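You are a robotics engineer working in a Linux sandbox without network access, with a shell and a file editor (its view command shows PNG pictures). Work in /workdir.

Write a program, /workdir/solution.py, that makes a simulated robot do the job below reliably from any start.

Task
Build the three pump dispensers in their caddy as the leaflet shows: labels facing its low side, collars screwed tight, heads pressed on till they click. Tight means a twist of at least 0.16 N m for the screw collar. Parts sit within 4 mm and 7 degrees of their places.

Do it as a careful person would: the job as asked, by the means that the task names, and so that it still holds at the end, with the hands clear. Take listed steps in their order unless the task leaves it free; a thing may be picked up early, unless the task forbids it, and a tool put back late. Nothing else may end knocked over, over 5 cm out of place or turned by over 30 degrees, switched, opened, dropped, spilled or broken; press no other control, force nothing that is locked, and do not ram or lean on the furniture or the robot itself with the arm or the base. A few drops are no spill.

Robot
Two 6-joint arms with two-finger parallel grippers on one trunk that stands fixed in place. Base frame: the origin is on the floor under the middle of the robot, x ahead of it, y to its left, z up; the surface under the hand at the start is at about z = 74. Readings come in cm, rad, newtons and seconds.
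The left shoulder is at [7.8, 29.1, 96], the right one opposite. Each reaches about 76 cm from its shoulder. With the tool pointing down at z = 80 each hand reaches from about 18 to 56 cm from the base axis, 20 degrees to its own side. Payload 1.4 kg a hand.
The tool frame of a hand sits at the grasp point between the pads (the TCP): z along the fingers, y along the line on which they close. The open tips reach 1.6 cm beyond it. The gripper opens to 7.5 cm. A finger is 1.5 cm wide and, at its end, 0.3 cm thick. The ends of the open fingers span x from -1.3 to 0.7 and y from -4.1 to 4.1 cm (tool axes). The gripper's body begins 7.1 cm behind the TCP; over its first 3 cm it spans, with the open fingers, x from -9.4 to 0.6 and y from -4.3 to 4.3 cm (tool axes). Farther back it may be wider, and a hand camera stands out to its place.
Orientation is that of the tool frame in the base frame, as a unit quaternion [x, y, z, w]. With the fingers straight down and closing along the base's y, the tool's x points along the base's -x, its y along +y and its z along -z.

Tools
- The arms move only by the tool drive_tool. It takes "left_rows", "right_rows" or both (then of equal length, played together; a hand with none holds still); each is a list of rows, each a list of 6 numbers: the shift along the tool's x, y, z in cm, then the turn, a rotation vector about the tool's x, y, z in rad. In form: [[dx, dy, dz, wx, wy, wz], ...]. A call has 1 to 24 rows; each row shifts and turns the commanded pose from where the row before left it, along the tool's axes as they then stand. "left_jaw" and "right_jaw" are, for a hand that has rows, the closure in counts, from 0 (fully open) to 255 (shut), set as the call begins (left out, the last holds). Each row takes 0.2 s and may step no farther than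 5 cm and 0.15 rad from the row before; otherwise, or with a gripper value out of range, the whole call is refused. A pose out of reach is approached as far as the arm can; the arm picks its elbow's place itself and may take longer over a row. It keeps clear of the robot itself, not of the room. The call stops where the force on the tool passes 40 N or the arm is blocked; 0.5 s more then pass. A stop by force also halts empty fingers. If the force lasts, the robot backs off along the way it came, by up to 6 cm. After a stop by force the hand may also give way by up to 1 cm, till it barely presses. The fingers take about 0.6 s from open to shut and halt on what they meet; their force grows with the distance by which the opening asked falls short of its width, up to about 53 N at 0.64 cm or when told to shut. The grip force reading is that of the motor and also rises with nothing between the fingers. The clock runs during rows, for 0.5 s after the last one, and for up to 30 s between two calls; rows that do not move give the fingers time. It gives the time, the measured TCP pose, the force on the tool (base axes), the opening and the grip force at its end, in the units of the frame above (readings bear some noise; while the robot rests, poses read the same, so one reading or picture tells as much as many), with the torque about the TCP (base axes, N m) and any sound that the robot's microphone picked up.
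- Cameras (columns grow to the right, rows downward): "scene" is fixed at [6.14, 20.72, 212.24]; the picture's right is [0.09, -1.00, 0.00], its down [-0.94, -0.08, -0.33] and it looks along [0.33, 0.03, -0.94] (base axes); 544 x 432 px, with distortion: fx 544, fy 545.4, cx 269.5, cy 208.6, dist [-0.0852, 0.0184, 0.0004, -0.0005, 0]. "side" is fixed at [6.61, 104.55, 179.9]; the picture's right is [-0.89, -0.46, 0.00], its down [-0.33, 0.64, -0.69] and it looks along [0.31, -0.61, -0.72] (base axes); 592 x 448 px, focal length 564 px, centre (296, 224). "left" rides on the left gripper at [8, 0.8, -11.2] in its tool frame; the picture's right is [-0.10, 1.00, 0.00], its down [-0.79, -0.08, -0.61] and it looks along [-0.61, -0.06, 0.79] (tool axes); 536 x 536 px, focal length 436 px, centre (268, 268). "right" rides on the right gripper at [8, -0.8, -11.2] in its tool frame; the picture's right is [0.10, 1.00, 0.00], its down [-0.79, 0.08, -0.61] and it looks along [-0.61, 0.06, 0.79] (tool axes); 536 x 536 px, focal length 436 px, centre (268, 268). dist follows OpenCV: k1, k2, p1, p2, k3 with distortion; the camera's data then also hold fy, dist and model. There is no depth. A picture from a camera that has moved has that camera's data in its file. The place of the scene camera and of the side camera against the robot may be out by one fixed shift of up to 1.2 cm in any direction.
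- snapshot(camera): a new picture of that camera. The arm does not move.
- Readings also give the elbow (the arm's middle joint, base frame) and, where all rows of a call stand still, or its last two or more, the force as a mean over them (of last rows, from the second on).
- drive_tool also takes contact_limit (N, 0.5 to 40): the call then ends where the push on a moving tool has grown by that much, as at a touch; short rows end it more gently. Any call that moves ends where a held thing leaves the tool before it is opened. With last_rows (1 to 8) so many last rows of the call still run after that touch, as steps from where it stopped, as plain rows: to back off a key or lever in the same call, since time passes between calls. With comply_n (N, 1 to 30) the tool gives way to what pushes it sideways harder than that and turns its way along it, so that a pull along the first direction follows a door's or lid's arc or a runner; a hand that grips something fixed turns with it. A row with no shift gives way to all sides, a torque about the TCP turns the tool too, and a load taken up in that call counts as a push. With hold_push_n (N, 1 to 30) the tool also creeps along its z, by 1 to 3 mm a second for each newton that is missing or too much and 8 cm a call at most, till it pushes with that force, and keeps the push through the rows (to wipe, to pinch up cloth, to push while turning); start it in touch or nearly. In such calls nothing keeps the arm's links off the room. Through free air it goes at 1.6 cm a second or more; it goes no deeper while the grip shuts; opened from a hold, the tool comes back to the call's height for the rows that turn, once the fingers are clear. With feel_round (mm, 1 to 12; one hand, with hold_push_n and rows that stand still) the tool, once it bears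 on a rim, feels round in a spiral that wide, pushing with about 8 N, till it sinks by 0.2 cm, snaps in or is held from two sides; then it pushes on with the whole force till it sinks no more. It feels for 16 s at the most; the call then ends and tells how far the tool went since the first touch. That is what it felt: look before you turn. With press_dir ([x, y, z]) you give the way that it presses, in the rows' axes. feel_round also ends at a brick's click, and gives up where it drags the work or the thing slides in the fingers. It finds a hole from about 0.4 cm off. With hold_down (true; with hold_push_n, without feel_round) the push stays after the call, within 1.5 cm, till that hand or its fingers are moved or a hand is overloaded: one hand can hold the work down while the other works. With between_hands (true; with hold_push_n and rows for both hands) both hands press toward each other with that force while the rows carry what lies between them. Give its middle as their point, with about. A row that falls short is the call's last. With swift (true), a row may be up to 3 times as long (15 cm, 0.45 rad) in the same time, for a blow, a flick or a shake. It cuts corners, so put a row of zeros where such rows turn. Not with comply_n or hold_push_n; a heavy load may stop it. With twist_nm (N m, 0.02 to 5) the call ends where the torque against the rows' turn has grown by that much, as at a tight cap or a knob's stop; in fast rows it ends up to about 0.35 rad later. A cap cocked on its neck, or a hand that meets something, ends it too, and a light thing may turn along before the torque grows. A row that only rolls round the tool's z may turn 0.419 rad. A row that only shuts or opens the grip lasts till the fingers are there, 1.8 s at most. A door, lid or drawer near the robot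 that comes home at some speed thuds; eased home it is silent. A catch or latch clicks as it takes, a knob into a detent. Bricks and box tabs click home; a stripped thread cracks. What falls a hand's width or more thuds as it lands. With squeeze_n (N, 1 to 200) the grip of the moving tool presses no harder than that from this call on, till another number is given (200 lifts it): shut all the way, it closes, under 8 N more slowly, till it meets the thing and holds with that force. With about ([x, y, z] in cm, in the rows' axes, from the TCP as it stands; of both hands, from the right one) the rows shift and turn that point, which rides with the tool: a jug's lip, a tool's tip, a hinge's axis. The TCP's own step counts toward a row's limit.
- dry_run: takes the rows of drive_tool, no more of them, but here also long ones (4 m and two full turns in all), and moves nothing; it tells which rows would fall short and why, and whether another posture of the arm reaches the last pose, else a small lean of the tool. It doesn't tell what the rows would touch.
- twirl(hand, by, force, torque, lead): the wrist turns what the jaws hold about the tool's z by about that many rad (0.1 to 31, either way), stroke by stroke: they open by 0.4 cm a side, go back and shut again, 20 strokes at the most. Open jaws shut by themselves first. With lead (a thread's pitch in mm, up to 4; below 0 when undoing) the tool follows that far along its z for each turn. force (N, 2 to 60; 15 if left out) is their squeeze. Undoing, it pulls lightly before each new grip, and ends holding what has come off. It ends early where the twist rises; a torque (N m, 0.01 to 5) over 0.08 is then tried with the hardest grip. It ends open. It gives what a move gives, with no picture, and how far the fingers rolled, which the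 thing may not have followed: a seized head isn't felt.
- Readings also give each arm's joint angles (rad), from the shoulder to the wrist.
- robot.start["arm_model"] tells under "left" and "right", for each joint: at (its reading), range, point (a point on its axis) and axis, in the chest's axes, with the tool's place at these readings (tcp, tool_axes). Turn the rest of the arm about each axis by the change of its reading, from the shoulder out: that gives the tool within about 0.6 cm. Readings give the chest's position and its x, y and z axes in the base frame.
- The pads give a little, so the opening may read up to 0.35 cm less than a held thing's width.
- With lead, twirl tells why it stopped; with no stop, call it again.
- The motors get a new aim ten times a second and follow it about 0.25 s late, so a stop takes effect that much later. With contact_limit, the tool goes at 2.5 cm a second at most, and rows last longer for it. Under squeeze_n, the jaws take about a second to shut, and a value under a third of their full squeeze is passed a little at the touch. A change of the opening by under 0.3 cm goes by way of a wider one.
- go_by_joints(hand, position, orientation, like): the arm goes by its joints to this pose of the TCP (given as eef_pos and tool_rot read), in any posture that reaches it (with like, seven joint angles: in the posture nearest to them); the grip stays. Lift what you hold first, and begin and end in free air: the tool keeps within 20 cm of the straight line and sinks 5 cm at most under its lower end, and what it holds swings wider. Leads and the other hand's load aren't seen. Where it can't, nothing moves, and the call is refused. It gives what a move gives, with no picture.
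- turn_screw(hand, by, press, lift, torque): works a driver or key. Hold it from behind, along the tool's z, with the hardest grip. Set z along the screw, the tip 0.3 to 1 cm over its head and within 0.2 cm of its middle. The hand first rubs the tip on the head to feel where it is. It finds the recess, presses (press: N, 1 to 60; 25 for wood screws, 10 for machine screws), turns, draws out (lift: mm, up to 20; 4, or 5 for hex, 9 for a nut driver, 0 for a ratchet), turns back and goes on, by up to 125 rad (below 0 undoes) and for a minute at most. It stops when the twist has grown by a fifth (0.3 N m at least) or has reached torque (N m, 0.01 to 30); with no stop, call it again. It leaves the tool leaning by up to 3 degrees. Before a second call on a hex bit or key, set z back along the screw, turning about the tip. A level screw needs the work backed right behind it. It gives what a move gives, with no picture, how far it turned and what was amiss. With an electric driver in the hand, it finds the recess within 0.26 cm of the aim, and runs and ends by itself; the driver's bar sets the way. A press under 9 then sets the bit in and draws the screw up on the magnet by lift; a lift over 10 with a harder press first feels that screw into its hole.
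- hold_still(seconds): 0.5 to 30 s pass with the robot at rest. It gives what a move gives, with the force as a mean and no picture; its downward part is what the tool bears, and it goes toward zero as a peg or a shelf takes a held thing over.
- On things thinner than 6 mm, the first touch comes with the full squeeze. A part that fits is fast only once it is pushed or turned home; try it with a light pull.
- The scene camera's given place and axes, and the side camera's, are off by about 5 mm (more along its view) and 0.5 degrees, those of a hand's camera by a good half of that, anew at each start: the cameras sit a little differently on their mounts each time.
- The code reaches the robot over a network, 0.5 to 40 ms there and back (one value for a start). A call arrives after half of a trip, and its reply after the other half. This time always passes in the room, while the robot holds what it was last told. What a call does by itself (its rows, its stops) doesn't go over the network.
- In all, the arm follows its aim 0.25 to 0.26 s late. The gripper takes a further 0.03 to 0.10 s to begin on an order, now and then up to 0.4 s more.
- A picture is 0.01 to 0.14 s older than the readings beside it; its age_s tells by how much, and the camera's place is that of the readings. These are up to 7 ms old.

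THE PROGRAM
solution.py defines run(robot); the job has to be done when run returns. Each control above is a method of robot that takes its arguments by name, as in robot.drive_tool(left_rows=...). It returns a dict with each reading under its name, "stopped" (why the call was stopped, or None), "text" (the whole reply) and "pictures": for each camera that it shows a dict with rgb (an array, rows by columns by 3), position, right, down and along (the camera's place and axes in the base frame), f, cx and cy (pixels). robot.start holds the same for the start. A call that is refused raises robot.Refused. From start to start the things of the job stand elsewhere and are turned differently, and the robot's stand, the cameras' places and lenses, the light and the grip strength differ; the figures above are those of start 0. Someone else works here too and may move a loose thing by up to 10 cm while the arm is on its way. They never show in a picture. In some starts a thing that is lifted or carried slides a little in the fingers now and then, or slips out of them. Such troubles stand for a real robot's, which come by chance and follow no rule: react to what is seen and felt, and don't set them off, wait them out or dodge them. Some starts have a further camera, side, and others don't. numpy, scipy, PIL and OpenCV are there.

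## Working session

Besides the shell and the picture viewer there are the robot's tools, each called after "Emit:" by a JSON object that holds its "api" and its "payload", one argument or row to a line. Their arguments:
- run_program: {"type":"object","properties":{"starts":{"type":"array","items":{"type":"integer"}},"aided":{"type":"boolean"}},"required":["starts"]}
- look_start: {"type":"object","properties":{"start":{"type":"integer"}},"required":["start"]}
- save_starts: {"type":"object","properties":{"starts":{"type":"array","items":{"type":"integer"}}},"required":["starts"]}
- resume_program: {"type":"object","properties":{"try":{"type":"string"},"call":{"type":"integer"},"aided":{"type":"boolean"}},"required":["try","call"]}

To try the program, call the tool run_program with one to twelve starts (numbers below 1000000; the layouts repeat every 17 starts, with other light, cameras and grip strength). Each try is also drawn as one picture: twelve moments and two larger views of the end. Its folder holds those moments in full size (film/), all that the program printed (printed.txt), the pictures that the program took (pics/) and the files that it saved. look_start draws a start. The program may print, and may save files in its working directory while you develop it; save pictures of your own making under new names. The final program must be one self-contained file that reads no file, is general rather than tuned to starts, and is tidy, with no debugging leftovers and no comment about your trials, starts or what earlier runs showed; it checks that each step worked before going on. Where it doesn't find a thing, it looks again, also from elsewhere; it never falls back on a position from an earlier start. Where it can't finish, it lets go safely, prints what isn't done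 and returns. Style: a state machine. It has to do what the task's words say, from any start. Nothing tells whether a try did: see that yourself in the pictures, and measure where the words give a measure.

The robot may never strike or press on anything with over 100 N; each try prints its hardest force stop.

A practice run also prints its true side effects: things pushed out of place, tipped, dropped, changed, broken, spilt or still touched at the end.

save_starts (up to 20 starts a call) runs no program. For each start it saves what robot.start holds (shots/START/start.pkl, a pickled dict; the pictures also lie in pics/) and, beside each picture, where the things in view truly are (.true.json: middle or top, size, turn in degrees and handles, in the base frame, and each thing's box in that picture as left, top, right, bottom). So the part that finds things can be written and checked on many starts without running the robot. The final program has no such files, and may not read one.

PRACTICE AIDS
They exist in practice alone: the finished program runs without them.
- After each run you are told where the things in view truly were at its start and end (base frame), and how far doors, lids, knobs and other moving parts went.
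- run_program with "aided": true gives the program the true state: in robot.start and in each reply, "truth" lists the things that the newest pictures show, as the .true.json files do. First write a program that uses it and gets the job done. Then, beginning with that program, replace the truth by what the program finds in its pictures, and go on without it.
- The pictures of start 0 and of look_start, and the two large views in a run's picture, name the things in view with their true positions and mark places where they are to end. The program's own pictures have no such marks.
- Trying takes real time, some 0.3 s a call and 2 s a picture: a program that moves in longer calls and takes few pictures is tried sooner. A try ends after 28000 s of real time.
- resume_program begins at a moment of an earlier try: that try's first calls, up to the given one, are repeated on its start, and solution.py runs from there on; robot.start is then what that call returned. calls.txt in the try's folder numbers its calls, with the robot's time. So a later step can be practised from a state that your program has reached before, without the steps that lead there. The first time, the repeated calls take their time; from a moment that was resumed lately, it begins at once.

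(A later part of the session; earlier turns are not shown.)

```bash
cd /workdir && cat src/p8*.py
```

```text
# -------------------------------------------------------------------------------------- task

LET_GO, SEATED = spread(.15, .15, .02, .04), spread(.05, .03, .004, .02)
PITCH, THREAD, FREE_RUN = .3, .6, 11.7
SNUG, TIGHT = .09, .27
POCKET_PLAY, RAKE_STROKE = .13, 5.5
PATIENCE = 16


class Job:
    """One part of the leaflet's list and the pocket that it belongs to."""

    def __init__(self, kind, pocket):
        self.kind, self.pocket, self.spec = kind, pocket, PARTS[kind]
        self.part, self.done, self.attempts, self.misfits = None, False, 0, 0
        self.puzzling, self.turned, self.idle_twists, self.snug_at = False, 0., [], None

    def __str__(self):
        bottle = COLOURS[self.pocket] + ' bottle'
        return bottle if self.kind in COLOURS else '%s of the %s' % (self.kind, bottle)


class Builder:
    """The state machine. Each state is a method that gives the next one."""

    def __init__(self, robot):
        self.world = world = World(robot)
        self.arms = [Arm(world, side) for side in SIDES]
        for arm, other in zip(self.arms, self.arms[::-1]):
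            arm.other = other
            arm.read(robot.start)
        self.caddy = world.one('caddy')
        self.jobs = [Job(kind or colour, pocket) for kind in (None, 'seal', 'pump', 'collar', 'head')
                     for pocket, colour in enumerate(COLOURS)]
        self.job = self.plan = self.strokes = self.heading = self.way_out = self.taken = None
        self.wanted = self.unsearched = None
        self.state, self.setbacks, self.gathering = self.begin, 0, True

    def step(self):
        try:
            self.state = self.state()
        except (Setback, self.world.robot.Refused, ValueError, ArithmeticError) as setback:
            print('%s: %s' % (self.job or 'start', setback))
            self.setbacks += 1
            if self.setbacks == 4 * PATIENCE:
                for job in self.jobs:
                    job.attempts = 2 * PATIENCE
            self.state = self.slipped if isinstance(setback, Slip) else self.recover
            if self.setbacks >= 5 * PATIENCE:
                self.state = self.give_up if self.setbacks == 5 * PATIENCE else None

    @property
    def held(self):
        return next((arm.load for arm in self.arms if arm.load), None)

    # ---- looking

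    def rest(self, arm):
        if norm(arm.tool.q - REST) > .2:
            arm.travel(REST)

    def overview(self):
        """Looks through the fixed cameras."""
        for name in self.world.cameras:
            if name not in SIDES:
                self.world.look(name, seek=not all(thing.located for thing in self.world.things))

    def view(self, points, distance, thing=None):
        """Looks at some points with the hand that sees them best. Gives the study, if any."""
        (_, q), arm = min(((best_view(arm, points, distance, thing), arm) for arm in self.arms),
                          key=lambda offer: offer[0][0])
        if q is None:
            return None
        if thing:
            thing.viewpoints.append(arm.view_from(q).p)
        if Room(arm).clearance(q[None], arm.balls())[0] < FAR - .1:
            self.rest(arm.other)
        try:
            arm.travel(q)
        except Setback:
            self.rest(arm.other)
            arm.travel(q)
        return self.world.look(arm.side, seek=not all(t.located for t in self.world.things))

    def examine(self, thing):
        """Looks at a thing from new sides until it is clear how it stands, or that it's gone."""
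        misses = 0
        for _ in range(5):
            points = apply(thing.T, thing.shape.points[::1 + len(thing.shape.points) // 40])
            study = self.view(points, 24 + thing.shape.radius, thing)
            if study and thing in study.clear and not thing.ambiguous:
                return
            misses += bool(study and thing in study.missing)
            if misses == 2:
                self.world.lose(thing)
            if not thing.located:
                break
        raise Setback('got no clear view of the %s' % thing.kind)

    def has_moved(self, arm, thing):
        """Looks with a hand's camera. Tells if a thing isn't where it was."""
        before = thing.T
        study = self.world.look(arm.side)
        distance, angle = gap(before, thing.T)
        return thing in study.missing or not thing.located or distance > 2 or angle > .4

    def loose_parts(self):
        return [t for t in self.world.all(self.job.kind) if t.located and not t.fitted]

    def begin(self):
        pictures = self.world.robot.start['pictures']
        for name in sorted(pictures):
            self.world.look(name, pictures[name], seek=name not in SIDES)
        return self.survey

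    def survey(self):
        for arm in self.arms:
            self.rest(arm)
        self.overview()
        for thing in (self.caddy, self.world.one('rack'), *map(self.world.one, COLOURS)):
            if thing.located and (thing.ambiguous or thing.kind == 'rack'):
                self.examine(thing)
        return self.choose

    def seek(self, thing):
        """Starts a search from where a thing was last known."""
        spots = table_spots(self.world, 5., 16)
        hint = thing.p if thing.p.any() else (40, 10, TABLE)
        self.wanted, self.unsearched = thing, spots[np.argsort(norm((spots - hint)[:, :2], axis=1))]
        self.world.tumbled.update([thing.kind] * bool(self.job.attempts > 1))
        return self.search

    def search(self):
        """Goes over the table with the hands' cameras."""
        spots = self.unsearched
        if self.wanted.located:
            return self.choose
        if not len(spots):
            self.job.attempts += PATIENCE // 4
            raise Setback('found no %s' % self.wanted.kind)
        self.unsearched = spots[1:]
        study = self.view(spots[norm(spots - spots[0], axis=1) < 9] + UP, 30)
        if study:
            seen = ~study.scenery(study.bodies).hides(spots + UP, None)
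            seen &= study.view.inside(study.view.project(spots), 30) & (study.view.depth(spots) < 60)
            self.unsearched = spots[~seen & (norm(spots - spots[0], axis=1) > 6)]
        return self.search

    # ---- planning

    def pending(self):
        """The first job that is still to do, unless an earlier one of its bottle has failed."""
        failed = {job.pocket for job in self.jobs if not job.done and job.attempts >= PATIENCE}
        return next((job for job in self.jobs if not job.done and job.pocket not in failed), None)

    def goal(self, kind):
        """Where a part of this kind belongs in the pocket of the job."""
        pocket, spec = self.job.pocket, PARTS[kind]
        if kind in COLOURS:
            return Place(self.caddy, shift((POCKETS[pocket], 0, CADDY_FLOOR)), spec.entry)
        bottle = self.world.one(COLOURS[pocket])
        yaw = yaw_of(self.caddy.T) - yaw_of(bottle.T)
        return Place(bottle, standing(spec.seat * UP, yaw), spec.entry)

    def misplacement(self, part):
        """A part's pose in the frame of its place, in the nearest turn that looks alike."""
        error = inverse(self.goal(part.kind).T) @ part.T
        period = {'head': 2 * math.pi}.get(part.kind, math.pi if part.kind in COLOURS else 1e-6)
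        return error @ standing((0, 0, 0), wrap(yaw_of(error), period) - yaw_of(error))

    def sits(self, part):
        error = self.misplacement(part)
        return (not part.doubted and not isinstance(part.parent, Tool) and norm(error[:2, 3]) < .33
                and abs(error[2, 3]) < .35 and lean_of(error) < .1 and abs(yaw_of(error)) < .085)

    def choose(self):
        held = self.held
        if held and held.fitted and self.job.attempts < PATIENCE + 3:
            self.job.attempts += 1
            return self.align
        self.job = job = self.pending()
        if job and self.gathering and (not held or held.kind == 'pump'):
            return self.gather
        if held and not (job and job.kind == held.kind):
            return self.put_aside
        if not job:
            return self.finish
        job.attempts += 1
        if job.part and job.part.fitted:
            return self.take_collar if job.kind == 'collar' else self.trim
        job.part = None
        if not held:
            self.overview()
        parts = [held] if held else self.loose_parts()
        if not self.caddy.located or not parts:
            return self.seek(min(self.caddy, *self.world.all(job.kind), key=lambda t: t.located))
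        unclear = [t for t in (self.caddy, *parts) if t is not held and (t.ambiguous or t.doubted)]
        if unclear:
            self.examine(unclear[0])
            return self.choose
        for part in parts:
            if job.kind != 'head' and self.sits(part):
                return self.accept(part)
        self.plan = self.best_plan(parts)
        if not self.plan.arm:
            self.gathering = not held
            for part in parts:
                part.doubted = not held
            raise Setback('no hand can take it')
        return self.align if held else self.approach

    def best_plan(self, parts):
        """Fits a part directly if that is easy enough, else by way of another place."""
        arms, job, goal = self.arms, self.job, self.goal(self.job.kind)
        places = {arm: place_costs(arm, parts[0], goal) for arm in arms}
        picks = {part: {arm: pick_costs(arm, part) for arm in arms} for part in parts}
        plan = cheapest(best_carry(arm, part, picks[part][arm], goal, places[arm])
                        for arm in arms for part in parts)
        if self.held and job.misfits % 6 == 5:
            plan = plan._replace(cost=plan.cost + 30)
        if plan.cost > 7:
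            plan = cheapest([plan, *(plan_relay(arms, part, picks[part], goal, places) for part in parts)])
        if not plan.arm and job.kind in COLOURS and not parts[0].parent:
            plan = cheapest(plan_nudge(arm, parts[0], short) for arm in arms for short in (.5, .8, 1.1))
        return plan

    def gather(self):
        """Brings forward the small parts that would be hard to grip beside the full caddy."""
        small = [t for t in self.world.things if t.kind in ('seal', 'collar', 'head')
                 and t.root() is t and t.errands < PATIENCE]
        with filled(self.caddy):
            parts = [t for t in small if not t.located or trouble(self.arms, t) > 3]
        for part in sorted(parts, key=lambda t: t.located and trouble(self.arms, t)):
            if not part.located:
                part.errands += PATIENCE // 2
                return self.seek(part)
            if part.doubted or part.ambiguous or not part.confirmed:
                part.errands += .5
                self.examine(part)
                return self.choose
            self.plan = plan_fetch(self.arms, part)
            part.errands += 1 if self.plan.arm or self.held else 4
            if self.plan.arm:
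                return self.approach
        self.gathering = bool(self.held)
        return self.put_aside if self.held else self.choose

    def put_aside(self):
        part, self.plan = self.held, plan_aside(self.arms, self.held)
        if not self.plan.arm:
            raise Setback('found no place to put the %s down' % part.kind)
        return self.align

    # ---- fetching

    def reach(self, arm, part, hover, opening):
        """Brings a hand to a pose near a part. Tells if the part is still there."""
        self.rest(arm.other)
        if not arm.load:
            arm.jaws(opening)
        arm.travel(arm.postures(hover))
        part.loosen(spread(.05, 0, 0, .01))
        return not self.has_moved(arm, part)

    def preview(self, arm, points, hover):
        """Turns the hand's camera on points that it won't show from a pose. Tells if it did."""
        posture = arm.postures(hover)
        view = arm.view_from(posture)
        if view.inside(view.project(points)).all():
            return False
        _, posture = best_view(arm, points, 18, near=posture)
        if posture is not None:
            arm.travel(posture)
        return posture is not None

    def close_in(self, arm, part, grip):
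        """Lines the open hand up with a grip by sight, and moves onto it."""
        near = grip @ shift((0, 0, -1.5))
        self.way_out = arm, withdrawn(part.T @ grip)
        arm.glide(part.T @ near)
        arm.settle(part.T @ near, PAD, spread(.3, .5, .03, .05), 2)
        if self.has_moved(arm, part):
            raise Setback('the %s is no longer where it was' % part.kind)
        arm.glide(part.T @ grip, .7)
        arm.settle(part.T @ grip, PAD, spread(.15, .14, .025, .05), 5)

    def pinch(self, arm, part):
        spec = PARTS[part.kind]
        arm.jaws(0, spec.squeeze)
        if not .6 * spec.width < arm.tool.opening < spec.width + .6:
            part.doubted = True
            raise Setback('the fingers did not close on the %s' % part.kind)

    def approach(self):
        _, arm, part, grip, place = self.plan
        if place.entry:
            there = self.reach(arm, part, withdrawn(part.T @ grip), PARTS[part.kind].width + WIDE)
            return self.grasp if there else self.choose
        self.rest(arm.other)
        if self.preview(arm, apply(part.T, ring(1, 2)[::5]), self.beside(4)) and self.has_moved(arm, part):
            return self.choose
        return self.drag if self.reach(arm, part, self.beside(4), 0) else self.choose

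    def grasp(self):
        _, arm, part, grip, place = self.plan
        tool, lift = arm.tool, lift_of(part)
        if part.kind == 'seal' and part.parent:
            grip = raised(grip, .3)
        part.failures += 1
        self.close_in(arm, part, grip)
        self.pinch(arm, part)
        self.taken = part, Place(part.parent, part.local(), lift)
        self.world.take(part, tool, grip)
        part.failures -= 1
        self.leave(arm, raised(tool.T, lift))
        self.world.look(arm.side)
        return self.choose if self.gathering and part.kind == 'pump' else self.align

    def beside(self, height):
        """The tool's pose at a height over the start of a drag."""
        _, arm, part, grip, _ = self.plan
        return shift(part.p + height * UP) @ grip @ (inverse(arm.load.local()) if arm.load else np.eye(4))

    def drag(self):
        """Draws a part with the fingers, or pushes it by a short stroke with a pump's tube."""
        _, arm, part, _, place = self.plan
        tool, before, move, pump = arm.tool, part.p, place.T[:3, 3] - part.p, arm.load
        point = apply(pump.local(), PUMP_TIP * UP) if pump else PAD
        self.way_out = arm, self.beside(4)
        part.failures += 1
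        for height, slack in ((2, .4), (1, .2)):
            arm.glide(self.beside(height))
            arm.settle(self.beside(height), point, spread(slack, .4, .06, .1), 3)
            if self.has_moved(arm, part):
                raise Setback('the %s is no longer where it was' % part.kind)
        start, slack = self.beside(0), (RAKE_GAP - .3) * bool(pump) * move / norm(move)
< truncated lines 339-393 >
...t by sweep, as far as there is room, and back again.
        """
        _, arm, part, _, place = self.plan
        goal, strain, axis = self.carried_to(height), arm.strain(part.p, push), place.T[:3, 3]
        path = list(arm.line(goal, .4))
        path += [path[-1] + share * strain for share in (.3, .6, 1) if push]
        if sweep:
            poses = standing(axis, sweep * np.array([1, 2, 3, 2, 1]) / 3) @ shift(-axis) @ goal
            free = np.isfinite(awkwardness(Room(arm, [part], False), [poses], arm.tool.opening))
            path += [*(arm.tool.joints_for(poses[free]) + strain), path[-1]]
        arm.work(path)

    def misfit(self, reason):
        self.job.misfits += 1
        self.job.puzzling = True
        return Setback(reason)

    def place_has_moved(self):
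        _, arm, _, _, place = self.plan
        self.caddy.loosen(spread(.08, 0, 0, .004))
        if place.anchor is not self.caddy:
            place.anchor.loosen(spread(.05, 0, 0, .02))
        self.caddy.doubted = self.has_moved(arm, place.anchor)
        return self.caddy.doubted

    def align(self):
        """Carries the part over its place. It looks at that first if it can't from above it."""
        _, arm, _, _, place = self.plan
        self.rest(arm.other)
        hover = self.carried_to(place.entry + HOVER)
        if not place.anchor:
            arm.travel(arm.postures(hover))
            self.world.look(arm.side, seek=True)
            return self.set_down
        marks = apply(place.anchor.T, ring(9.5, 2.5)[::5])
        if place.anchor is not self.caddy and self.preview(arm, marks, hover) and self.place_has_moved():
            return self.choose
        arm.travel(arm.postures(self.carried_to(place.entry + HOVER)))
        if self.place_has_moved():
            return self.choose
        self.way_out = arm, self.carried_to(place.entry + HOVER)
        arm.glide(self.carried_to(place.entry + .8), .8)
        self.world.look(arm.side)
        return self.inspect if self.job.puzzling else self.thread

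    def inspect(self):
        """After a misfit, the free hand's camera shows the part and its place from another side."""
        _, arm, part, _, _ = self.plan
        self.job.puzzling = False
        part.viewpoints = [self.world.cameras[arm.side].p]
        _, posture = best_view(arm.other, apply(part.T, ring(part.shape.bottom, 1.2)[::5]), 22, part)
        if posture is not None:
            arm.other.travel(posture)
            part.unsettle(1, 1)
            self.world.look(arm.other.side)
            self.rest(arm.other)
        return self.thread

    def thread(self):
        """Leads the part down the stretch where it has play."""
        arm, (*_, entry, snug) = self.plan.arm, self.spec
        if entry > snug:
            self.line_up(self.guess(.3) @ self.carried_to(entry + .5), 1.5, 4)
            for height in sorted({max(entry - 3, snug + .8), snug + .8}, reverse=True):
                self.lower(height)
                self.world.look(arm.side)
                beside, above = self.offset()
                if beside > .9 or above > min(height + 2, entry - .7):
                    raise self.misfit('it missed its way in')
        return self.centre

    def centre(self):
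        """Lines the part up closely, just over where its play ends."""
        snug = self.spec.snug
        self.line_up(self.guess(.1) @ self.carried_to(snug + .3), 1.5, 3)
        self.world.look(self.plan.arm.side)
        self.line_up(self.guess(.1) @ self.carried_to(snug), 1, 3 if snug else 5)
        return self.work_in if snug else self.release

    def work_in(self):
        """Sinks the part into its place. Turning it to and fro eases it past a rim."""
        head = self.plan.part.kind == 'head'
        self.plan.arm.sounds = ''
        for push, sweep in ((0, 0), (1, .3), (1.5, -.3), (3, .3), (4, -.3)):
            self.lower(0, push, sweep)
            if self.offset()[1] < (.95 if head else .38):
                return self.press if head else self.release
        raise self.misfit('it caught on the rim')

    def press(self):
        """Pushes a head onto its stem, harder and harder, until it clicks."""
        arm = self.plan.arm
        for push in range(8, 33, 4):
            self.lower(np.clip(self.offset()[1], 0, .8), push)
            if 'snap' in arm.sounds or 'click' in arm.sounds:
                return self.release
        raise self.misfit('it did not click')

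    def set_down(self):
        self.way_out = self.plan.arm, self.plan.arm.tool.T
        self.lower(0, 2)
        if self.offset()[1] < -.7:
            raise Setback('the table is not where it should be')
        return self.release

    def release(self):
        _, arm, part, _, place = self.plan
        arm.relax()
        if place.anchor:
            part.attach(place.anchor, LET_GO)
            part.anchor[2, 3] = place.local[2, 3]
            place.anchor.loosen(spread(0, 0, 0, .04 * (part.kind == 'head')))
            self.world.let_go = part
        else:
            part.put(None, shift((part.p - place.T[:3, 3]) * (1, 1, 0)) @ place.T,
                     ON_TABLE * .3 if place.T[2, 2] > .99 else FALLEN)
            self.world.tumbled.update([part.kind] * bool(place.T[2, 2] < .99))
        part.doubted, part.viewpoints = True, []
        for head in {part, self.job.part} & {*self.world.all('head')}:
            head.votes = 0.
        self.way_out = arm, withdrawn(arm.tool.T)
        arm.jaws(arm.tool.opening + NARROW)
        self.leave(arm, withdrawn(arm.tool.T))
        self.world.look(arm.side)
        if place.anchor and place.anchor.kind != 'rack':
            return self.verify
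        self.job.misfits = 0
        return self.choose

    def verify(self):
        """Checks by sight that the part sits in its place. A head that has clicked stays on."""
        part = self.plan.part
        if part.kind == 'head':
            self.job.part, part.fitted = part, True
        for thing in (part, self.job.part or part):
            if thing.doubted or thing.ambiguous:
                self.examine(thing)
        if not self.sits(part) and part.kind != 'head':
            raise self.misfit('the %s does not sit in its place' % part.kind)
        return self.accept(part)

    def accept(self, part):
        job, place = self.job, self.goal(part.kind)
        beside = self.misplacement(part)[:3, 3] * (1, 1, 0) * (part.kind in COLOURS)
        yaw = yaw_of(inverse(place.T) @ part.T)
        part.put(place.anchor, place.local @ standing(beside, yaw), SEATED)
        part.fitted, job.part, job.done = True, job.part or part, part.kind != 'collar'
        if job.kind == 'head':
            job.done = max(map(abs, self.askew())) < .065 + .003 * job.attempts
        self.world.let_go, job.misfits = None, 0
        self.gathering = job.kind not in ('collar', 'head')
        return self.choose

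    # ---- screwing

    def round_collar(self, heading):
        return standing(self.job.part.p) @ grips('collar', heading, self.strokes.tilt + 0 * heading)

    def hand_heading(self):
        T = self.strokes.arm.tool.T
        return self.heading + wrap(math.atan2(-T[0, 1], T[1, 1]) - self.heading)

    def take_collar(self):
        collar = self.job.part
        self.strokes = strokes = min((plan_strokes(arm, collar) for arm in self.arms),
                                     key=lambda plan: plan.cost)
        if math.isinf(strokes.cost):
            raise Setback('no hand can turn it')
        grip = inverse(collar.T) @ self.round_collar(strokes.first)
        self.plan = Plan(strokes.cost, strokes.arm, collar, grip)
        if not self.reach(strokes.arm, collar, withdrawn(collar.T @ grip), self.job.spec.width + NARROW):
            self.examine(collar)
            return self.choose
        self.close_in(strokes.arm, collar, grip)
        self.pinch(strokes.arm, collar)
        self.heading = strokes.first
        return self.screw

    def swing_back(self):
        """Lets go of the collar and takes it again at the start of the stroke."""
        collar, (_, arm, _, first, _) = self.job.part, self.strokes
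        arm.relax()
        arm.jaws(self.job.spec.width + NARROW)
        headings = np.linspace(self.heading, first, 2 + int((first - self.heading) / .13))
        arm.follow(arm.postures(self.round_collar(headings[1:])))
        collar.parent.loosen(spread(.05, 0, 0, .06))
        self.caddy.loosen(spread(.1, 0, 0, .01))
        self.world.look(arm.side)
        arm.settle(self.round_collar(first), PAD, spread(.17, .17, .035, .2), 4)
        self.pinch(arm, collar)
        self.heading = first
        return self.screw

    def screw(self):
        """Turns the collar briskly while it runs free, and then by small steps until it's tight.

        Toward the end the hand presses down, so that the caddy doesn't turn along.
        """
        job, (_, arm, _, first, last) = self.job, self.strokes
        collar, room = job.part, self.heading - last
        brisk = job.turned < FREE_RUN - .15 and job.snug_at is None
        if room < .03 or not brisk and job.turned < FREE_RUN + .1 and room < min(1.4, first - last - .3):
            return self.swing_back
        step = min(room, FREE_RUN - job.turned if brisk else .14 if job.snug_at is None else .05)
        headings = np.linspace(self.heading, self.heading - step, 2 + int(step / .14))[1:]
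        path = arm.postures(self.round_collar(headings)) + arm.strain(collar.p, 3 if brisk else 13)
        before = self.hand_heading()
        stopped = arm.work(path, **({'twist_nm': .25} if brisk else {}))
        self.heading -= step
        job.turned += before - self.hand_heading()
        if stopped:
            self.heading = self.hand_heading()
        collar.anchor[2, 3] = job.spec.seat - min(PITCH * job.turned / (2 * math.pi), THREAD)
        self.way_out = arm, withdrawn(arm.tool.T)
        twist = arm.reply[arm.side + '_moment'][2]
        rise = twist - np.median(job.idle_twists[-3:] or [.05])
        if rise < SNUG or brisk and not stopped:
            job.idle_twists += [twist] * (job.snug_at is None)
        elif job.snug_at is None:
            job.snug_at = job.turned
        if rise > TIGHT and not brisk:
            return self.square
        if job.turned > (2 * FREE_RUN if job.snug_at is None else job.snug_at + 1):
            job.snug_at, job.turned = None, FREE_RUN
            raise Setback('it turns without getting tight')
        return self.screw

    # ---- setting straight

    def askew(self):
        """By how much the job's head and its bottle are turned from the caddy's low side."""
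        return [yaw_of(self.misplacement(thing)) for thing in (self.job.part, self.job.part.parent)]

    def trim(self):
        """Turns a head on its stem until it points the way of the label.

        The bottle goes along until it meets the walls of its pocket.
        """
        head = self.job.part
        if head.doubted or head.ambiguous:
            self.examine(head)
            return self.accept(head)
        bottle, (nozzle, label) = head.parent, self.askew()
        end = -math.copysign(POCKET_PLAY, nozzle - label) if abs(nozzle - label) > .04 else label
        angle = np.clip(end - nozzle, -.7, .7) * (end != label)
        costs = np.array([sum(grip_costs(arm, head, head.T @ standing((0, 0, 0), yaw), 1, NARROW, [head])
                              for yaw in (0, angle)) + 3 * (TILTS - .1) ** 2 for arm in self.arms])
        if np.isinf(costs.min()):
            raise Setback('no hand can turn it')
        side, *k = np.unravel_index(costs.argmin(), costs.shape)
        arm, grip = self.arms[side], grips('head', HEADINGS[tuple(k)], TILTS[tuple(k)])
        self.plan = Plan(costs.min(), arm, head, grip)
        if not self.reach(arm, head, withdrawn(head.T @ grip), self.job.spec.width + NARROW):
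            return self.choose
        self.close_in(arm, head, grip)
        self.pinch(arm, head)
        before, yaws = arm.tool.T, np.linspace(0, angle, 9)
        arm.work(arm.postures(standing(head.p, yaws) @ shift(-head.p) @ before))
        bottle.spin(end - label)
        head.spin(yaw_of(arm.tool.T @ inverse(before)) - end + label, .1)
        return self.square

    def square(self):
        """The bottle went along as far as its pocket lets it: it is put back by its top."""
        arm, bottle = self.plan.arm, self.job.part.parent
        arm.relax()
        self.caddy.loosen(spread(.3, 0, 0, .03))
        bottle.loosen(spread(.15, 0, .01, .1))
        self.world.look(arm.side)
        place = self.goal(bottle.kind)
        turned = yaw_of(inverse(place.T) @ bottle.T) - yaw_of(self.misplacement(bottle))
        self.plan = Plan(0, arm, bottle, None, place._replace(local=place.local @ standing((0, 0, 0), turned)))
        self.taken = bottle, self.plan.place
        bottle.attach(arm.tool, IN_HAND)
        self.way_out = arm, self.carried_to(place.entry + HOVER)
        return self.centre

    # ---- setbacks and the end

    def slipped(self):
        """A part that slips out over its place, or where it was taken, has most likely dropped in."""
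        (part, origin), goal = self.taken, self.plan.place
        foot = part.shape.bottom * UP
        for place in (goal, origin) if self.plan.part is part and goal else (origin,):
            beside = apply(part.T, foot) - apply(place.T, foot)
            if not part.located and norm(beside[:2]) < 1.5 and beside[2] < place.entry + 4:
                part.put(place.anchor, place.local, LET_GO if place.anchor else ON_TABLE)
                part.doubted, self.world.let_go = True, part
        return self.recover

    def recover(self):
        """Takes a hand out of a tight spot. It lets go of anything that it isn't carrying."""
        if self.way_out:
            (arm, way_out), self.way_out = self.way_out, None
            arm.relax()
            if not arm.load and arm.tool.opening > .6:
                arm.jaws(max(arm.tool.opening, self.spec.width + NARROW))
            arm.glide(way_out, 1.)
        return self.choose

    def give_up(self):
        """Lowers what is still in a hand until it rests on something, and lets go."""
        for arm in self.arms:
            if arm.load:
                height = apply(arm.load.T, arm.load.shape.points)[:, 2].min() - TABLE
                arm.work(arm.line(raised(arm.tool.T, -height), 1.), contact_limit=8)
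                arm.jaws(arm.tool.opening + WIDE)
                arm.load.attach(None, FALLEN)
                arm.glide(withdrawn(arm.tool.T))
        return self.finish

    def finish(self):
        for arm in self.arms:
            self.rest(arm)
        return None

    def report(self):
        undone = [str(job) for job in self.jobs if not job.done]
        print('Not done: %s.' % ', '.join(undone) if undone else 'All three dispensers are built.')


def run(robot):
    builder = Builder(robot)
    while builder.state:
        builder.step()
    builder.report()
```

```bash
cd /workdir && sed -n 336,396p src/p8*.py; cat src/p7*.py
```

```text
            if self.has_moved(arm, part):
                raise Setback('the %s is no longer where it was' % part.kind)
        start, slack = self.beside(0), (RAKE_GAP - .3) * bool(pump) * move / norm(move)
        if pump:
            move = move * min(1, RAKE_STROKE / norm(move)) + slack
            arm.glide(start)
            arm.settle(start, point, spread(.15, .2, .06, .1), 4)
        pull = arm.postures(shift(np.linspace(0, 1, 18)[:, None] * move) @ start)
        arm.work([*arm.line(start, .4), *(pull + arm.strain(apply(start, PAD), 0 if pump else 2))])
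        moved = apply(tool.T, point) - apply(start, point) - slack
        part.put(None, shift(moved * (1, 1, 0)) @ part.T, ON_TABLE)
        part.doubted, part.votes, part.viewpoints = True, 0., []
        self.world.tumbled.add(part.kind)
        self.leave(arm, raised(tool.T, 4))
        self.examine(part)
        part.failures -= int(norm(part.p - before) > 2)
        return self.choose

    def leave(self, arm, way_out):
        self.way_out = arm, way_out
        arm.glide(way_out, 1.2)
        self.way_out = None

    # ---- fitting

    @property
    def spec(self):
        return PARTS[self.plan.part.kind]

    @property
    def foot(self):
        """The lowest point of the part's axis, in the frame of the hand that holds it."""
        return apply(self.plan.part.local(), self.plan.part.shape.bottom * UP)

    def carried_to(self, height):
        """The tool's pose that puts the part in the hand at a height over its place."""
        return raised(self.plan.place.T, height) @ inverse(self.plan.part.local())

    def offset(self):
        """How far the foot of the part is beside its place, and how far above it."""
        part, place = self.plan.part, self.plan.place
        error = apply(part.T, part.shape.bottom * UP) - apply(place.T, part.shape.bottom * UP)
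        return norm(error[:2]), error[2]

    def guess(self, play):
        """A shift to another side after each misfit, in case the sight is out by about the play."""
        angle = 2.4 * self.job.misfits
        return shift(play * (self.job.misfits > 1) * np.array([math.cos(angle), math.sin(angle), 0]))

    def line_up(self, goal, leeway, tries):
        """Brings the foot of the part to a goal, and the part upright."""
        slack = spread(.08, .15, .02, .025 if self.plan.part.shape.period else .3)
        self.plan.arm.settle(goal, self.foot, leeway * slack, tries)

    def lower(self, height, push=0., sweep=0.):
        """Lowers the part to a height over its place, and pushes if it is held up.

        Then it turns the part by sweep, as far as there is room, and back again.
        """
        _, arm, part, _, place = self.plan
        goal, strain, axis = self.carried_to(height), arm.strain(part.p, push), place.T[:3, 3]


# ------------------------------------------------------------------------------------- plans

class Part(NamedTuple):
    """How a kind of part is held and fitted. Heights are along its own axis."""
    floor: float    # the fingertips stay above this height
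    width: float    # width between the fingers
    squeeze: float
    seat: float     # height of its place above the bottom of the bottle
    entry: float    # height above its place at which it may first touch
    snug: float     # height above its place from which it has hardly any play


PARTS = {
    **{colour: Part(10.55, 2.42, 45, 0., 3.2, 0.) for colour in COLOURS},
    'seal': Part(.68, 2.42, 40, 11.4, .85, .85),
    'pump': Part(.45, 1.49, 45, 12.65, 11.2, 3.2),
    'collar': Part(.5, 3.18, 35, 11.6, 5.05, 1.45),
    'head': Part(.45, 2.4, 45, 15.4, 1.3, 1.3),
}
HEADINGS, TILTS = np.meshgrid(np.radians(np.arange(0, 360, 10)), np.radians(np.arange(-180, 180, 5)),
                              indexing='ij')
WIDE, NARROW, HOVER, RAKE_GAP = 2.4, 1.6, 2.5, 1.3
REST = np.array([-2.1, -.05, 1.4, 1.3, 1.57, 0])


class Place(NamedTuple):
    """Where a part is to be put: a pose on the caddy or a bottle, or on the table (no anchor)."""
    anchor: Thing
    local: np.ndarray
    entry: float

    @property
    def T(self):
        return self.anchor.T @ self.local if self.anchor else self.local


class Plan(NamedTuple):
    """One carry or drag of a part. grip is the pose of the tool in the frame of the part."""
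    cost: float
    arm: Arm = None
    part: Thing = None
    grip: np.ndarray = None
    place: Place = None


def cheapest(plans):
    return min([Plan(math.inf), *plans], key=lambda plan: plan.cost)


def grips(kind, headings, tilts):
    """Poses of the tool in the frame of a part."""
    R = tool_axes(headings, tilts)
    tip = .55 * abs(np.cos(tilts)) + .56 * abs(np.sin(tilts))
    height = np.where(abs(tilts) < 2.2, PARTS[kind].floor + tip, SHAPES[kind].height - .45 - tip)
    return pose(R, np.multiply.outer(height, UP) - R @ PAD)


def raised(T, height):
    return shift(height * UP) @ T


def withdrawn(T):
    """The pose from which the hand comes to a grip, and to which it leaves."""
    return raised(T, 1.5) @ shift((0, 0, -4))


def lift_of(part):
    """The rise that frees a part from where it rests."""
    return PARTS[part.kind].entry + 1.3 if isinstance(part.parent, Thing) else HOVER


def awkwardness(room, poses, opening, allowed=True, margin=.8, loads=()):
    """Cost of each column of tool poses: infinite if one of them is out of reach or not free."""
    hand = hand_balls(opening, loads)
    hand[:, 3] -= ramp(hand[:, 2], -4, -1)
    cost = np.where(allowed & (poses[0][..., 2, 2] < .2), 0., np.inf)
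    for T in poses:
        rows = np.isfinite(cost)
        q = room.tool.joints_for(T[rows])
        gaps = room.clearance(q, hand)
        cramped = ramp(np.minimum(q - LOWEST, HIGHEST - q), .35, 0)
        here = (cramped ** 2).sum(1) + 3 * ramp(q[:, 2], .9, .3) ** 2 + 2 * ramp(gaps, 2.5, .1) ** 2
        free = (gaps > margin) & within_limits(q, .06)
        cost[rows] = np.where(free, np.maximum(cost[rows], here), np.inf)
    return cost


def grip_costs(arm, part, T, lift, spare, ignore, allowed=True):
    """Cost of each heading and tilt for a part at T, with room to come, go and lift it."""
    T = T @ grips(part.kind, HEADINGS, TILTS)
    slant, beside = abs(T[..., 2, 1]), abs(np.sin(HEADINGS)) if part.kind == 'head' else 1.
    cost = awkwardness(Room(arm, ignore, False), [T, withdrawn(T), raised(T, lift)],
                       PARTS[part.kind].width + spare, allowed & (slant < .5) & (beside > .6))
    return cost + 3 * slant + 2.5 * ramp(beside, .95, .6) ** 2


def pick_costs(arm, part):
    """Cost of each grip on a part where it is. One that is in a hand keeps the grip it has."""
    if not isinstance(part.parent, Tool):
        misgiving = part.failures * arm.random.uniform(1, 3, HEADINGS.shape)
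        return grip_costs(arm, part, part.T, lift_of(part), WIDE, []) + misgiving
    likeness = np.einsum('htij,ji->ht', tool_axes(HEADINGS, TILTS), part.local()[:3, :3])
    return np.where((likeness == likeness.max()) & (part.parent is arm.tool), 0., np.inf)


def place_costs(arm, part, place, allowed=True):
    """Cost of each grip for putting a part in a place."""
    cost = grip_costs(arm, part, place.T, place.entry + HOVER, NARROW, [part], allowed)
    return cost + (3 * (TILTS - .1) ** 2 if place.anchor else 8 * (1 - place.T[2, 2]))


def best_carry(arm, part, picks, place, places):
    """The cheapest grip that serves at the start and at the place, in any turn that looks alike."""
    count = len(HEADINGS)
    turns = [0] if part.kind == 'head' else [0, count // 2] if part.kind in COLOURS else range(count)
    costs = np.array([picks + np.roll(places, -k, 0) for k in turns])
    k, *grip = np.unravel_index(costs.argmin(), costs.shape)
    return Plan(costs.min(), arm, part, grips(part.kind, HEADINGS[tuple(grip)], TILTS[tuple(grip)]),
                place._replace(local=place.local @ standing((0, 0, 0), HEADINGS[turns[k], 0])))


def on_table(world, points, border):
    """Which points lie within a border round the span of all places where something has stood."""
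    known = np.array(world.footprints + [(35, -10), (45, 40)] * (border > 10))
    return np.all((points[:, :2] > known.min(0) - border) & (points[:, :2] < known.max(0) + border), 1)


def table_spots(world, step, border):
    x, y = grid(np.arange(-20, 90, step), np.arange(-100, 110, step))
    spots = np.c_[x, y, 0 * x + TABLE]
    reach = np.min([norm(spots - base_of(sign), axis=1) for sign in SIDES.values()], 0)
    return spots[on_table(world, spots, border) & (reach < 88)]


def room_round(world, points, ignore):
    """Distance from points to the nearest thing."""
    return np.min([piece.distance(apply(inverse(thing.T), points))
                   for thing in [*world.things, world.trunk] if thing.located and thing is not ignore
                   for piece in thing.shape.blocks], 0)


def rack_places(world):
    """The free holes of the rack."""
    rack, pumps = world.one('rack'), [pump for pump in world.all('pump') if pump.located]
    holes = [Place(rack, shift((x, 0, RACK_TOP)), PARTS['pump'].entry) for x in RACK_HOLES]
    return [hole for hole in holes if rack.located
            and not any(pump.parent is rack and gap(pump.T, hole.T)[0] < 3 for pump in pumps)]


def relay_places(world, part, goal):
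    """Poses on free spots of the table, or in the rack, where a part can wait for a better grip."""
    spots, shape = table_spots(world, 2., 0), part.shape
    free = room_round(world, spots + 1.5 * UP, part) - shape.radius
    reach = np.array([norm((spots - base_of(sign))[:, :2], axis=1) for sign in SIDES.values()])
    detour = norm(spots - part.p, axis=1) + norm(spots - goal.T[:3, 3], axis=1)
    merit = np.minimum(free, 9) - abs(reach - 38).min(0) / 4 - detour / 25 - 1e3 * (free < 2.5)
    chosen = []
    for shared in (0, 1) * 3:
        k = (merit - shared * reach.max(0) / 2).argmax()
        chosen += [spots[k]] * bool(merit[k] > -500)
        merit = merit - 1e3 * (norm(spots - spots[k], axis=1) < 9)
    lying = part.kind == 'pump' or part.T[2, 2] < -.5
    falls = [fall for fall in shape.falls if fall[2, 2] > -.5] if lying else [EYE]
    yaws = np.arange(0, 2 * math.pi if lying or shape.period else .1, math.pi / 6)
    places = [Place(None, shape.resting(spot, yaw, fall), .5)
              for spot in chosen for fall in falls for yaw in yaws]
    return places + (rack_places(world) if part.kind == 'pump' else [])


def plan_relay(arms, part, picks, goal, places):
    """Puts a part down so that it can be fitted from there, or else so that it leans less."""
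    plans = []
    for place in relay_places(arms[0].world, part, goal):
        carry = cheapest(best_carry(arm, part, picks[arm], place,
                                    place_costs(arm, part, place, np.isfinite(picks[arm]).any(0)))
                         for arm in arms if np.isfinite(picks[arm]).any())
        if carry.arm:
            onward = cheapest(
                best_carry(arm, part, grip_costs(arm, part, place.T, place.entry + 2, WIDE, [part],
                                                 np.isfinite(places[arm]).any(0)), goal, places[arm])
                for arm in arms if np.isfinite(places[arm]).any()).cost
            if place.T[2, 2] > part.T[2, 2] + .3 or isinstance(part.parent, Tool):
                onward = min(onward, 20)
            plans.append(carry._replace(cost=carry.cost + onward + 3))
    return cheapest(plans)


@contextlib.contextmanager
def filled(caddy):
    """Lets the caddy take up the room that it will need when the dispensers are built."""
    empty, caddy.shape = caddy.shape, FULL_CADDY
    try:
        yield
    finally:
        caddy.shape = empty


def plan_aside(arms, part):
    """Takes a part to a spot where it's easy to get at, even when the caddy is full."""
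    world, picks = arms[0].world, {arm: pick_costs(arm, part) for arm in arms}
    with filled(world.one('caddy')):
        return cheapest(best_carry(arm, part, picks[arm], place,
                                   place_costs(arm, part, place, np.isfinite(picks[arm]).any(0)))
                        for place in relay_places(world, part, world.one('caddy'))
                        for arm in arms if np.isfinite(picks[arm]).any())


def trouble(arms, part, move=0 * UP):
    """Cost of the tenth best grip on a part, or on the part after a move."""
    return np.sort([grip_costs(arm, part, shift(move) @ part.T, HOVER, WIDE, [part])
                    for arm in arms], axis=None)[9]


def drag_moves(arms, part):
    """Free straight ways that bring a part nearer to where it's easy to grip, and what is left."""
    world, ways = arms[0].world, turn(2, np.arange(0, 6.2, .2))[..., 0]
    moves = np.vstack([length * ways for length in (4, 7, 10, 14, 18, 23)])
    shares = np.linspace(0, 1.1, 12)[:, None]
    rooms = np.array([room_round(world, part.middle + shares * move, part) for move in moves])
    free = rooms.min(1) > np.minimum(part.shape.radius + .5, rooms[:, 0] - .3)
    moves = moves[free & on_table(world, part.middle + moves, 6)]
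    costs = np.array([3 * trouble(arms, part, move) for move in moves])
    now, *left = [np.min(costs + norm(moves - move, axis=1), initial=np.inf)
                  for move in (0 * UP, *moves)]
    return [(move, cost) for move, cost in zip(moves, left) if cost < now - 2]


def flank_starts(part):
    """Poses in which the flank of the shut fingers lies on a part's top edge.

    Gives them with the ways in which they pull, their leeway to pull askew, and their costs. The
    fingers reach over the part and bear on its far edge, so that it can't tip.
    """
    top = apply(part.T, part.shape.middle * (1, 0, 1))
    top[2] = apply(part.T, part.shape.points)[:, 2].max()
    R = tool_axes(*grid(np.arange(0, 6.28, .09), np.arange(.14, 1.3, .05), np.arange(-2.2, 2.3, .1)))
    lower = np.c_[np.ones(len(R)), -np.sign(R[:, 2, 1]), np.ones(len(R))]
    normals = (R @ (lower * (0, .985, .17))[..., None])[..., 0]
    ways, down = normals * (1, 1, 0) / norm(normals[:, :2], axis=1)[:, None], -normals[:, 2]
    edge = top - ways * PARTS[part.kind].width / 2
    costs = 2 * (ways * R[..., 0]).sum(1) ** 2 + 2 * ramp(down, .5, .1)
    return (pose(R, edge - (R @ (lower * FLANK)[..., None])[..., 0]), ways,
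            .07 + .25 * ramp(down, .6, .85) * (part.kind != 'seal'),
            np.where((down > .1) & (down < .97), costs, np.inf))


def rake_starts(part):
    """The same for a pump whose tube stands beside a part, to push it where fingers can't."""
    headings, sides, leans, spins = grid(np.arange(0, 6.2, .2), np.arange(0, 6.2, .79),
                                         (.05, .25, .45, .65), np.arange(0, 6.2, .3))
    R = turn(2, sides) @ turn(1, leans) @ turn(2, spins + .04 * sides - sides)
    ways, middle = turn(2, headings)[..., 0], apply(part.T, part.shape.middle * (1, 0, 1))
    tips = middle - ways * (PARTS[part.kind].width / 2 + RAKE_GAP) - R[..., 2]
    tips[:, 2] = middle[2] - .25 * (middle[2] - TABLE)
    free = np.min([piece.distance(apply(inverse(part.T), tips + UP * height))
                   for piece in part.shape.pieces for height in (0, .8)], 0) > .9
    return pose(R, tips - PUMP_TIP * R[..., 2]), ways, .01, np.where(free, 2 * leans ** 2, np.inf)


def plan_drag(arm, part, moves, pump=None):
    """Draws a part along the table with the fingers, or with a pump that lies so in the hand.

    The plan's grip is the pose of the hand, or of the pump, against the part's position.
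    """
    probes, ways, leeway, costs = flank_starts(part) if pump is None else rake_starts(part)
    starts, hand = probes, dict(opening=0, margin=.15)
    if pump is not None:
        starts = probes @ inverse(pump)
        hand = dict(opening=PARTS['pump'].width, margin=1., loads=[(SHAPES['pump'], pump)])
    room, plans = Room(arm, [part], False), []
    useful = np.any([1 - ways @ move / norm(move) < leeway for move, _ in moves], 0)
    costs = costs + awkwardness(room, [starts, raised(starts, 2), raised(starts, 4)],
                                allowed=useful & np.isfinite(costs), **hand)
    costs += part.failures * arm.random.uniform(0, 1, len(costs))
    for move, left in moves:
        askew = (1 - ways @ move / norm(move)) / leeway
        total = np.where(askew < 1, costs + 2 * askew, np.inf)
        rows = np.argsort(total)[:min(150, np.isfinite(total).sum())]
        if len(rows):
            poses = [shift(share * move) @ starts[rows] for share in (1, .75, .5, .25)]
            total = total[rows] + awkwardness(room, [*poses, raised(poses[0], 4)], **hand)
            plans.append(Plan(total.min() + left / 2 + norm(move) / 8, arm, part,
                              shift(-part.p) @ probes[rows[total.argmin()]],
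                              Place(None, shift(move) @ part.T, 0.)))
    return cheapest(plans)


def plan_borrow(arm, part, moves):
    """Takes a pump out of the rack with the grip that serves best for raking a part."""
    rack, plans = arm.world.one('rack'), []
    picks = {pump: pick_costs(arm, pump) for pump in arm.world.all('pump')
             if pump.located and pump.parent is rack}
    for column in np.flatnonzero(abs(TILTS[0] - .7) < .6)[::2] if picks else ():
        pump = min(picks, key=lambda pump: picks[pump][:, column].min())
        row = picks[pump][:, column].argmin()
        if np.isfinite(picks[pump][row, column]):
            grip = grips('pump', HEADINGS[row, column], TILTS[row, column])
            cost = picks[pump][row, column] + plan_drag(arm, part, moves, inverse(grip)).cost
            plans.append(Plan(cost + 2 * TILTS[row, column] ** 2, arm, pump, grip,
                              Place(rack, pump.local(), PARTS['pump'].entry)))
    return cheapest(plans)


def plan_fetch(arms, part):
    """Brings a part that is hard to grip to an easier spot, by the surest means at hand."""
    holder = next((arm for arm in arms if arm.load), None)
    plan = Plan(math.inf) if holder else plan_aside(arms, part)
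    moves = drag_moves(arms, part) if plan.cost > 4 and trouble(arms, part) > 3 else []
    if not moves:
        return plan
    if holder:
        return plan_drag(holder, part, moves, holder.load.local())
    plan = cheapest([plan, *(plan_drag(arm, part, moves) for arm in arms)])
    if plan.cost < 5:
        return plan
    return cheapest([plan, *(plan_borrow(arm, part, moves) for arm in arms)])


def plan_nudge(arm, bottle, short):
    """Sets a bottle nearer with fingers that fall short of their usual grip on its neck."""
    way = (arm.tool.base.p - bottle.p) * (1, 1, 0)
    T, nearer = (shift(length * way / norm(way)) @ bottle.T for length in (short, 6))
    if room_round(arm.world, apply(nearer, [UP, 9 * UP]), bottle).min() < 4:
        return Plan(math.inf)
    costs = sum(grip_costs(arm, bottle, at, HOVER, WIDE, [bottle]) for at in (T, nearer))
    k = np.unravel_index(costs.argmin(), costs.shape)
    return Plan(costs[k] + 8 * short, arm, bottle,
                inverse(bottle.T) @ T @ grips(bottle.kind, HEADINGS[k], TILTS[k]),
                Place(None, nearer, .5))


class Strokes(NamedTuple):
    """The tilt of the hand that screws a collar, and the headings between which it can turn."""
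    cost: float
    arm: Arm
    tilt: float
    first: float
    last: float


def plan_strokes(arm, collar):
    """The longest free sweep of a hand round a collar, clockwise from its first heading."""
    T = standing(collar.p) @ grips('collar', HEADINGS, TILTS)
    costs = awkwardness(Room(arm, [collar], False), [T, raised(T, -.6)], PARTS['collar'].width + NARROW,
                        abs(TILTS) < 1.3)
    leaves = np.isfinite(awkwardness(Room(arm, [collar], False), [withdrawn(T)],
                                     PARTS['collar'].width + NARROW, np.isfinite(costs)))
    best, total, step = Strokes(math.inf, arm, 0., 0., 0.), np.where(leaves, costs, np.inf), HEADINGS[1, 0]
    for count in range(1, 16):
        total = total + np.roll(np.where(leaves, costs, np.inf), count, 0)
        here = total / (count + 1) + 3 * (TILTS - .2) ** 2 + 4 / (count * step)
        k = np.unravel_index(here.argmin(), here.shape)
        if here[k] < best.cost:
            best = Strokes(here[k], arm, TILTS[k], HEADINGS[k], HEADINGS[k] - count * step)
    return best


def viewpoints(arm, room, target, distance, near):
    """Free postures from which the arm's camera shows a point, with their costs."""
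    tool, camera = arm.tool, arm.world.cameras[arm.side].local()
    outward = math.atan2(*(target - base_of(tool.sign))[1::-1])
    turns, tilts, ranges = grid(np.arange(-1.8, 1.9, .3), np.arange(-.7, 1.2, .2),
                                distance * np.array([1, 1.25, 1.6, 2.1]))
    R = tool_axes(outward + turns, tilts)
    rays = R @ camera[:3, :3] @ [0, -.24, .97]
    eyes = target - ranges[:, None] * rays
    q = tool.joints_for(pose(R, eyes - R @ camera[:3, 3]))
    cost = (ranges / distance + 2 * ramp(rays[:, 2], -.75, -.2)
            + norm((q - tool.q if near is None else 4 * (q - near)) * LEVERS, axis=1) / 150)
    free = room.clearance(q, arm.balls()) > min(3 + 2 * tool.doubt(), FAR - .1)
    free &= (rays[:, 2] < -.15) & within_limits(q, .12)
    return q[free], rays[free], cost[free]


def best_view(arm, points, distance, thing=None, near=None):
    """Cost and posture of the arm's best view of some points, unlike earlier views of that thing.

    The other arm is taken to make way, unless it holds the thing.
    """
    world, best, target = arm.world, (np.inf, None), points.mean(0)
    holder = [arm.other.tool] if thing and thing is arm.other.load else []
    bodies = [body for body in world.bodies(world.cameras[arm.side])
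              if body.root() in holder or not isinstance(body.root(), Tool)]
    postures, rays, costs = viewpoints(arm, Room(arm, (), bool(holder)), target, distance, near)
    costs = costs + 2 * bool(arm.load)
    for eye in thing.viewpoints if thing else ():
        costs = costs + 2 * ramp(rays @ (target - eye) / norm(target - eye), .8, 1)
    if thing and thing.ambiguous:
        costs = costs + ramp(rays[:, 2], -.85, -.97)
    for k in np.argsort(costs)[:60]:
        if costs[k] > best[0]:
            break
        view = arm.view_from(postures[k])
        scenery = Scenery(view, bodies, holder, world.belief.x)
        best = min(best, (costs[k] + 5 * scenery.hides(points, None, thing).mean(), postures[k]),
                   key=lambda offer: offer[0])
    return best
```

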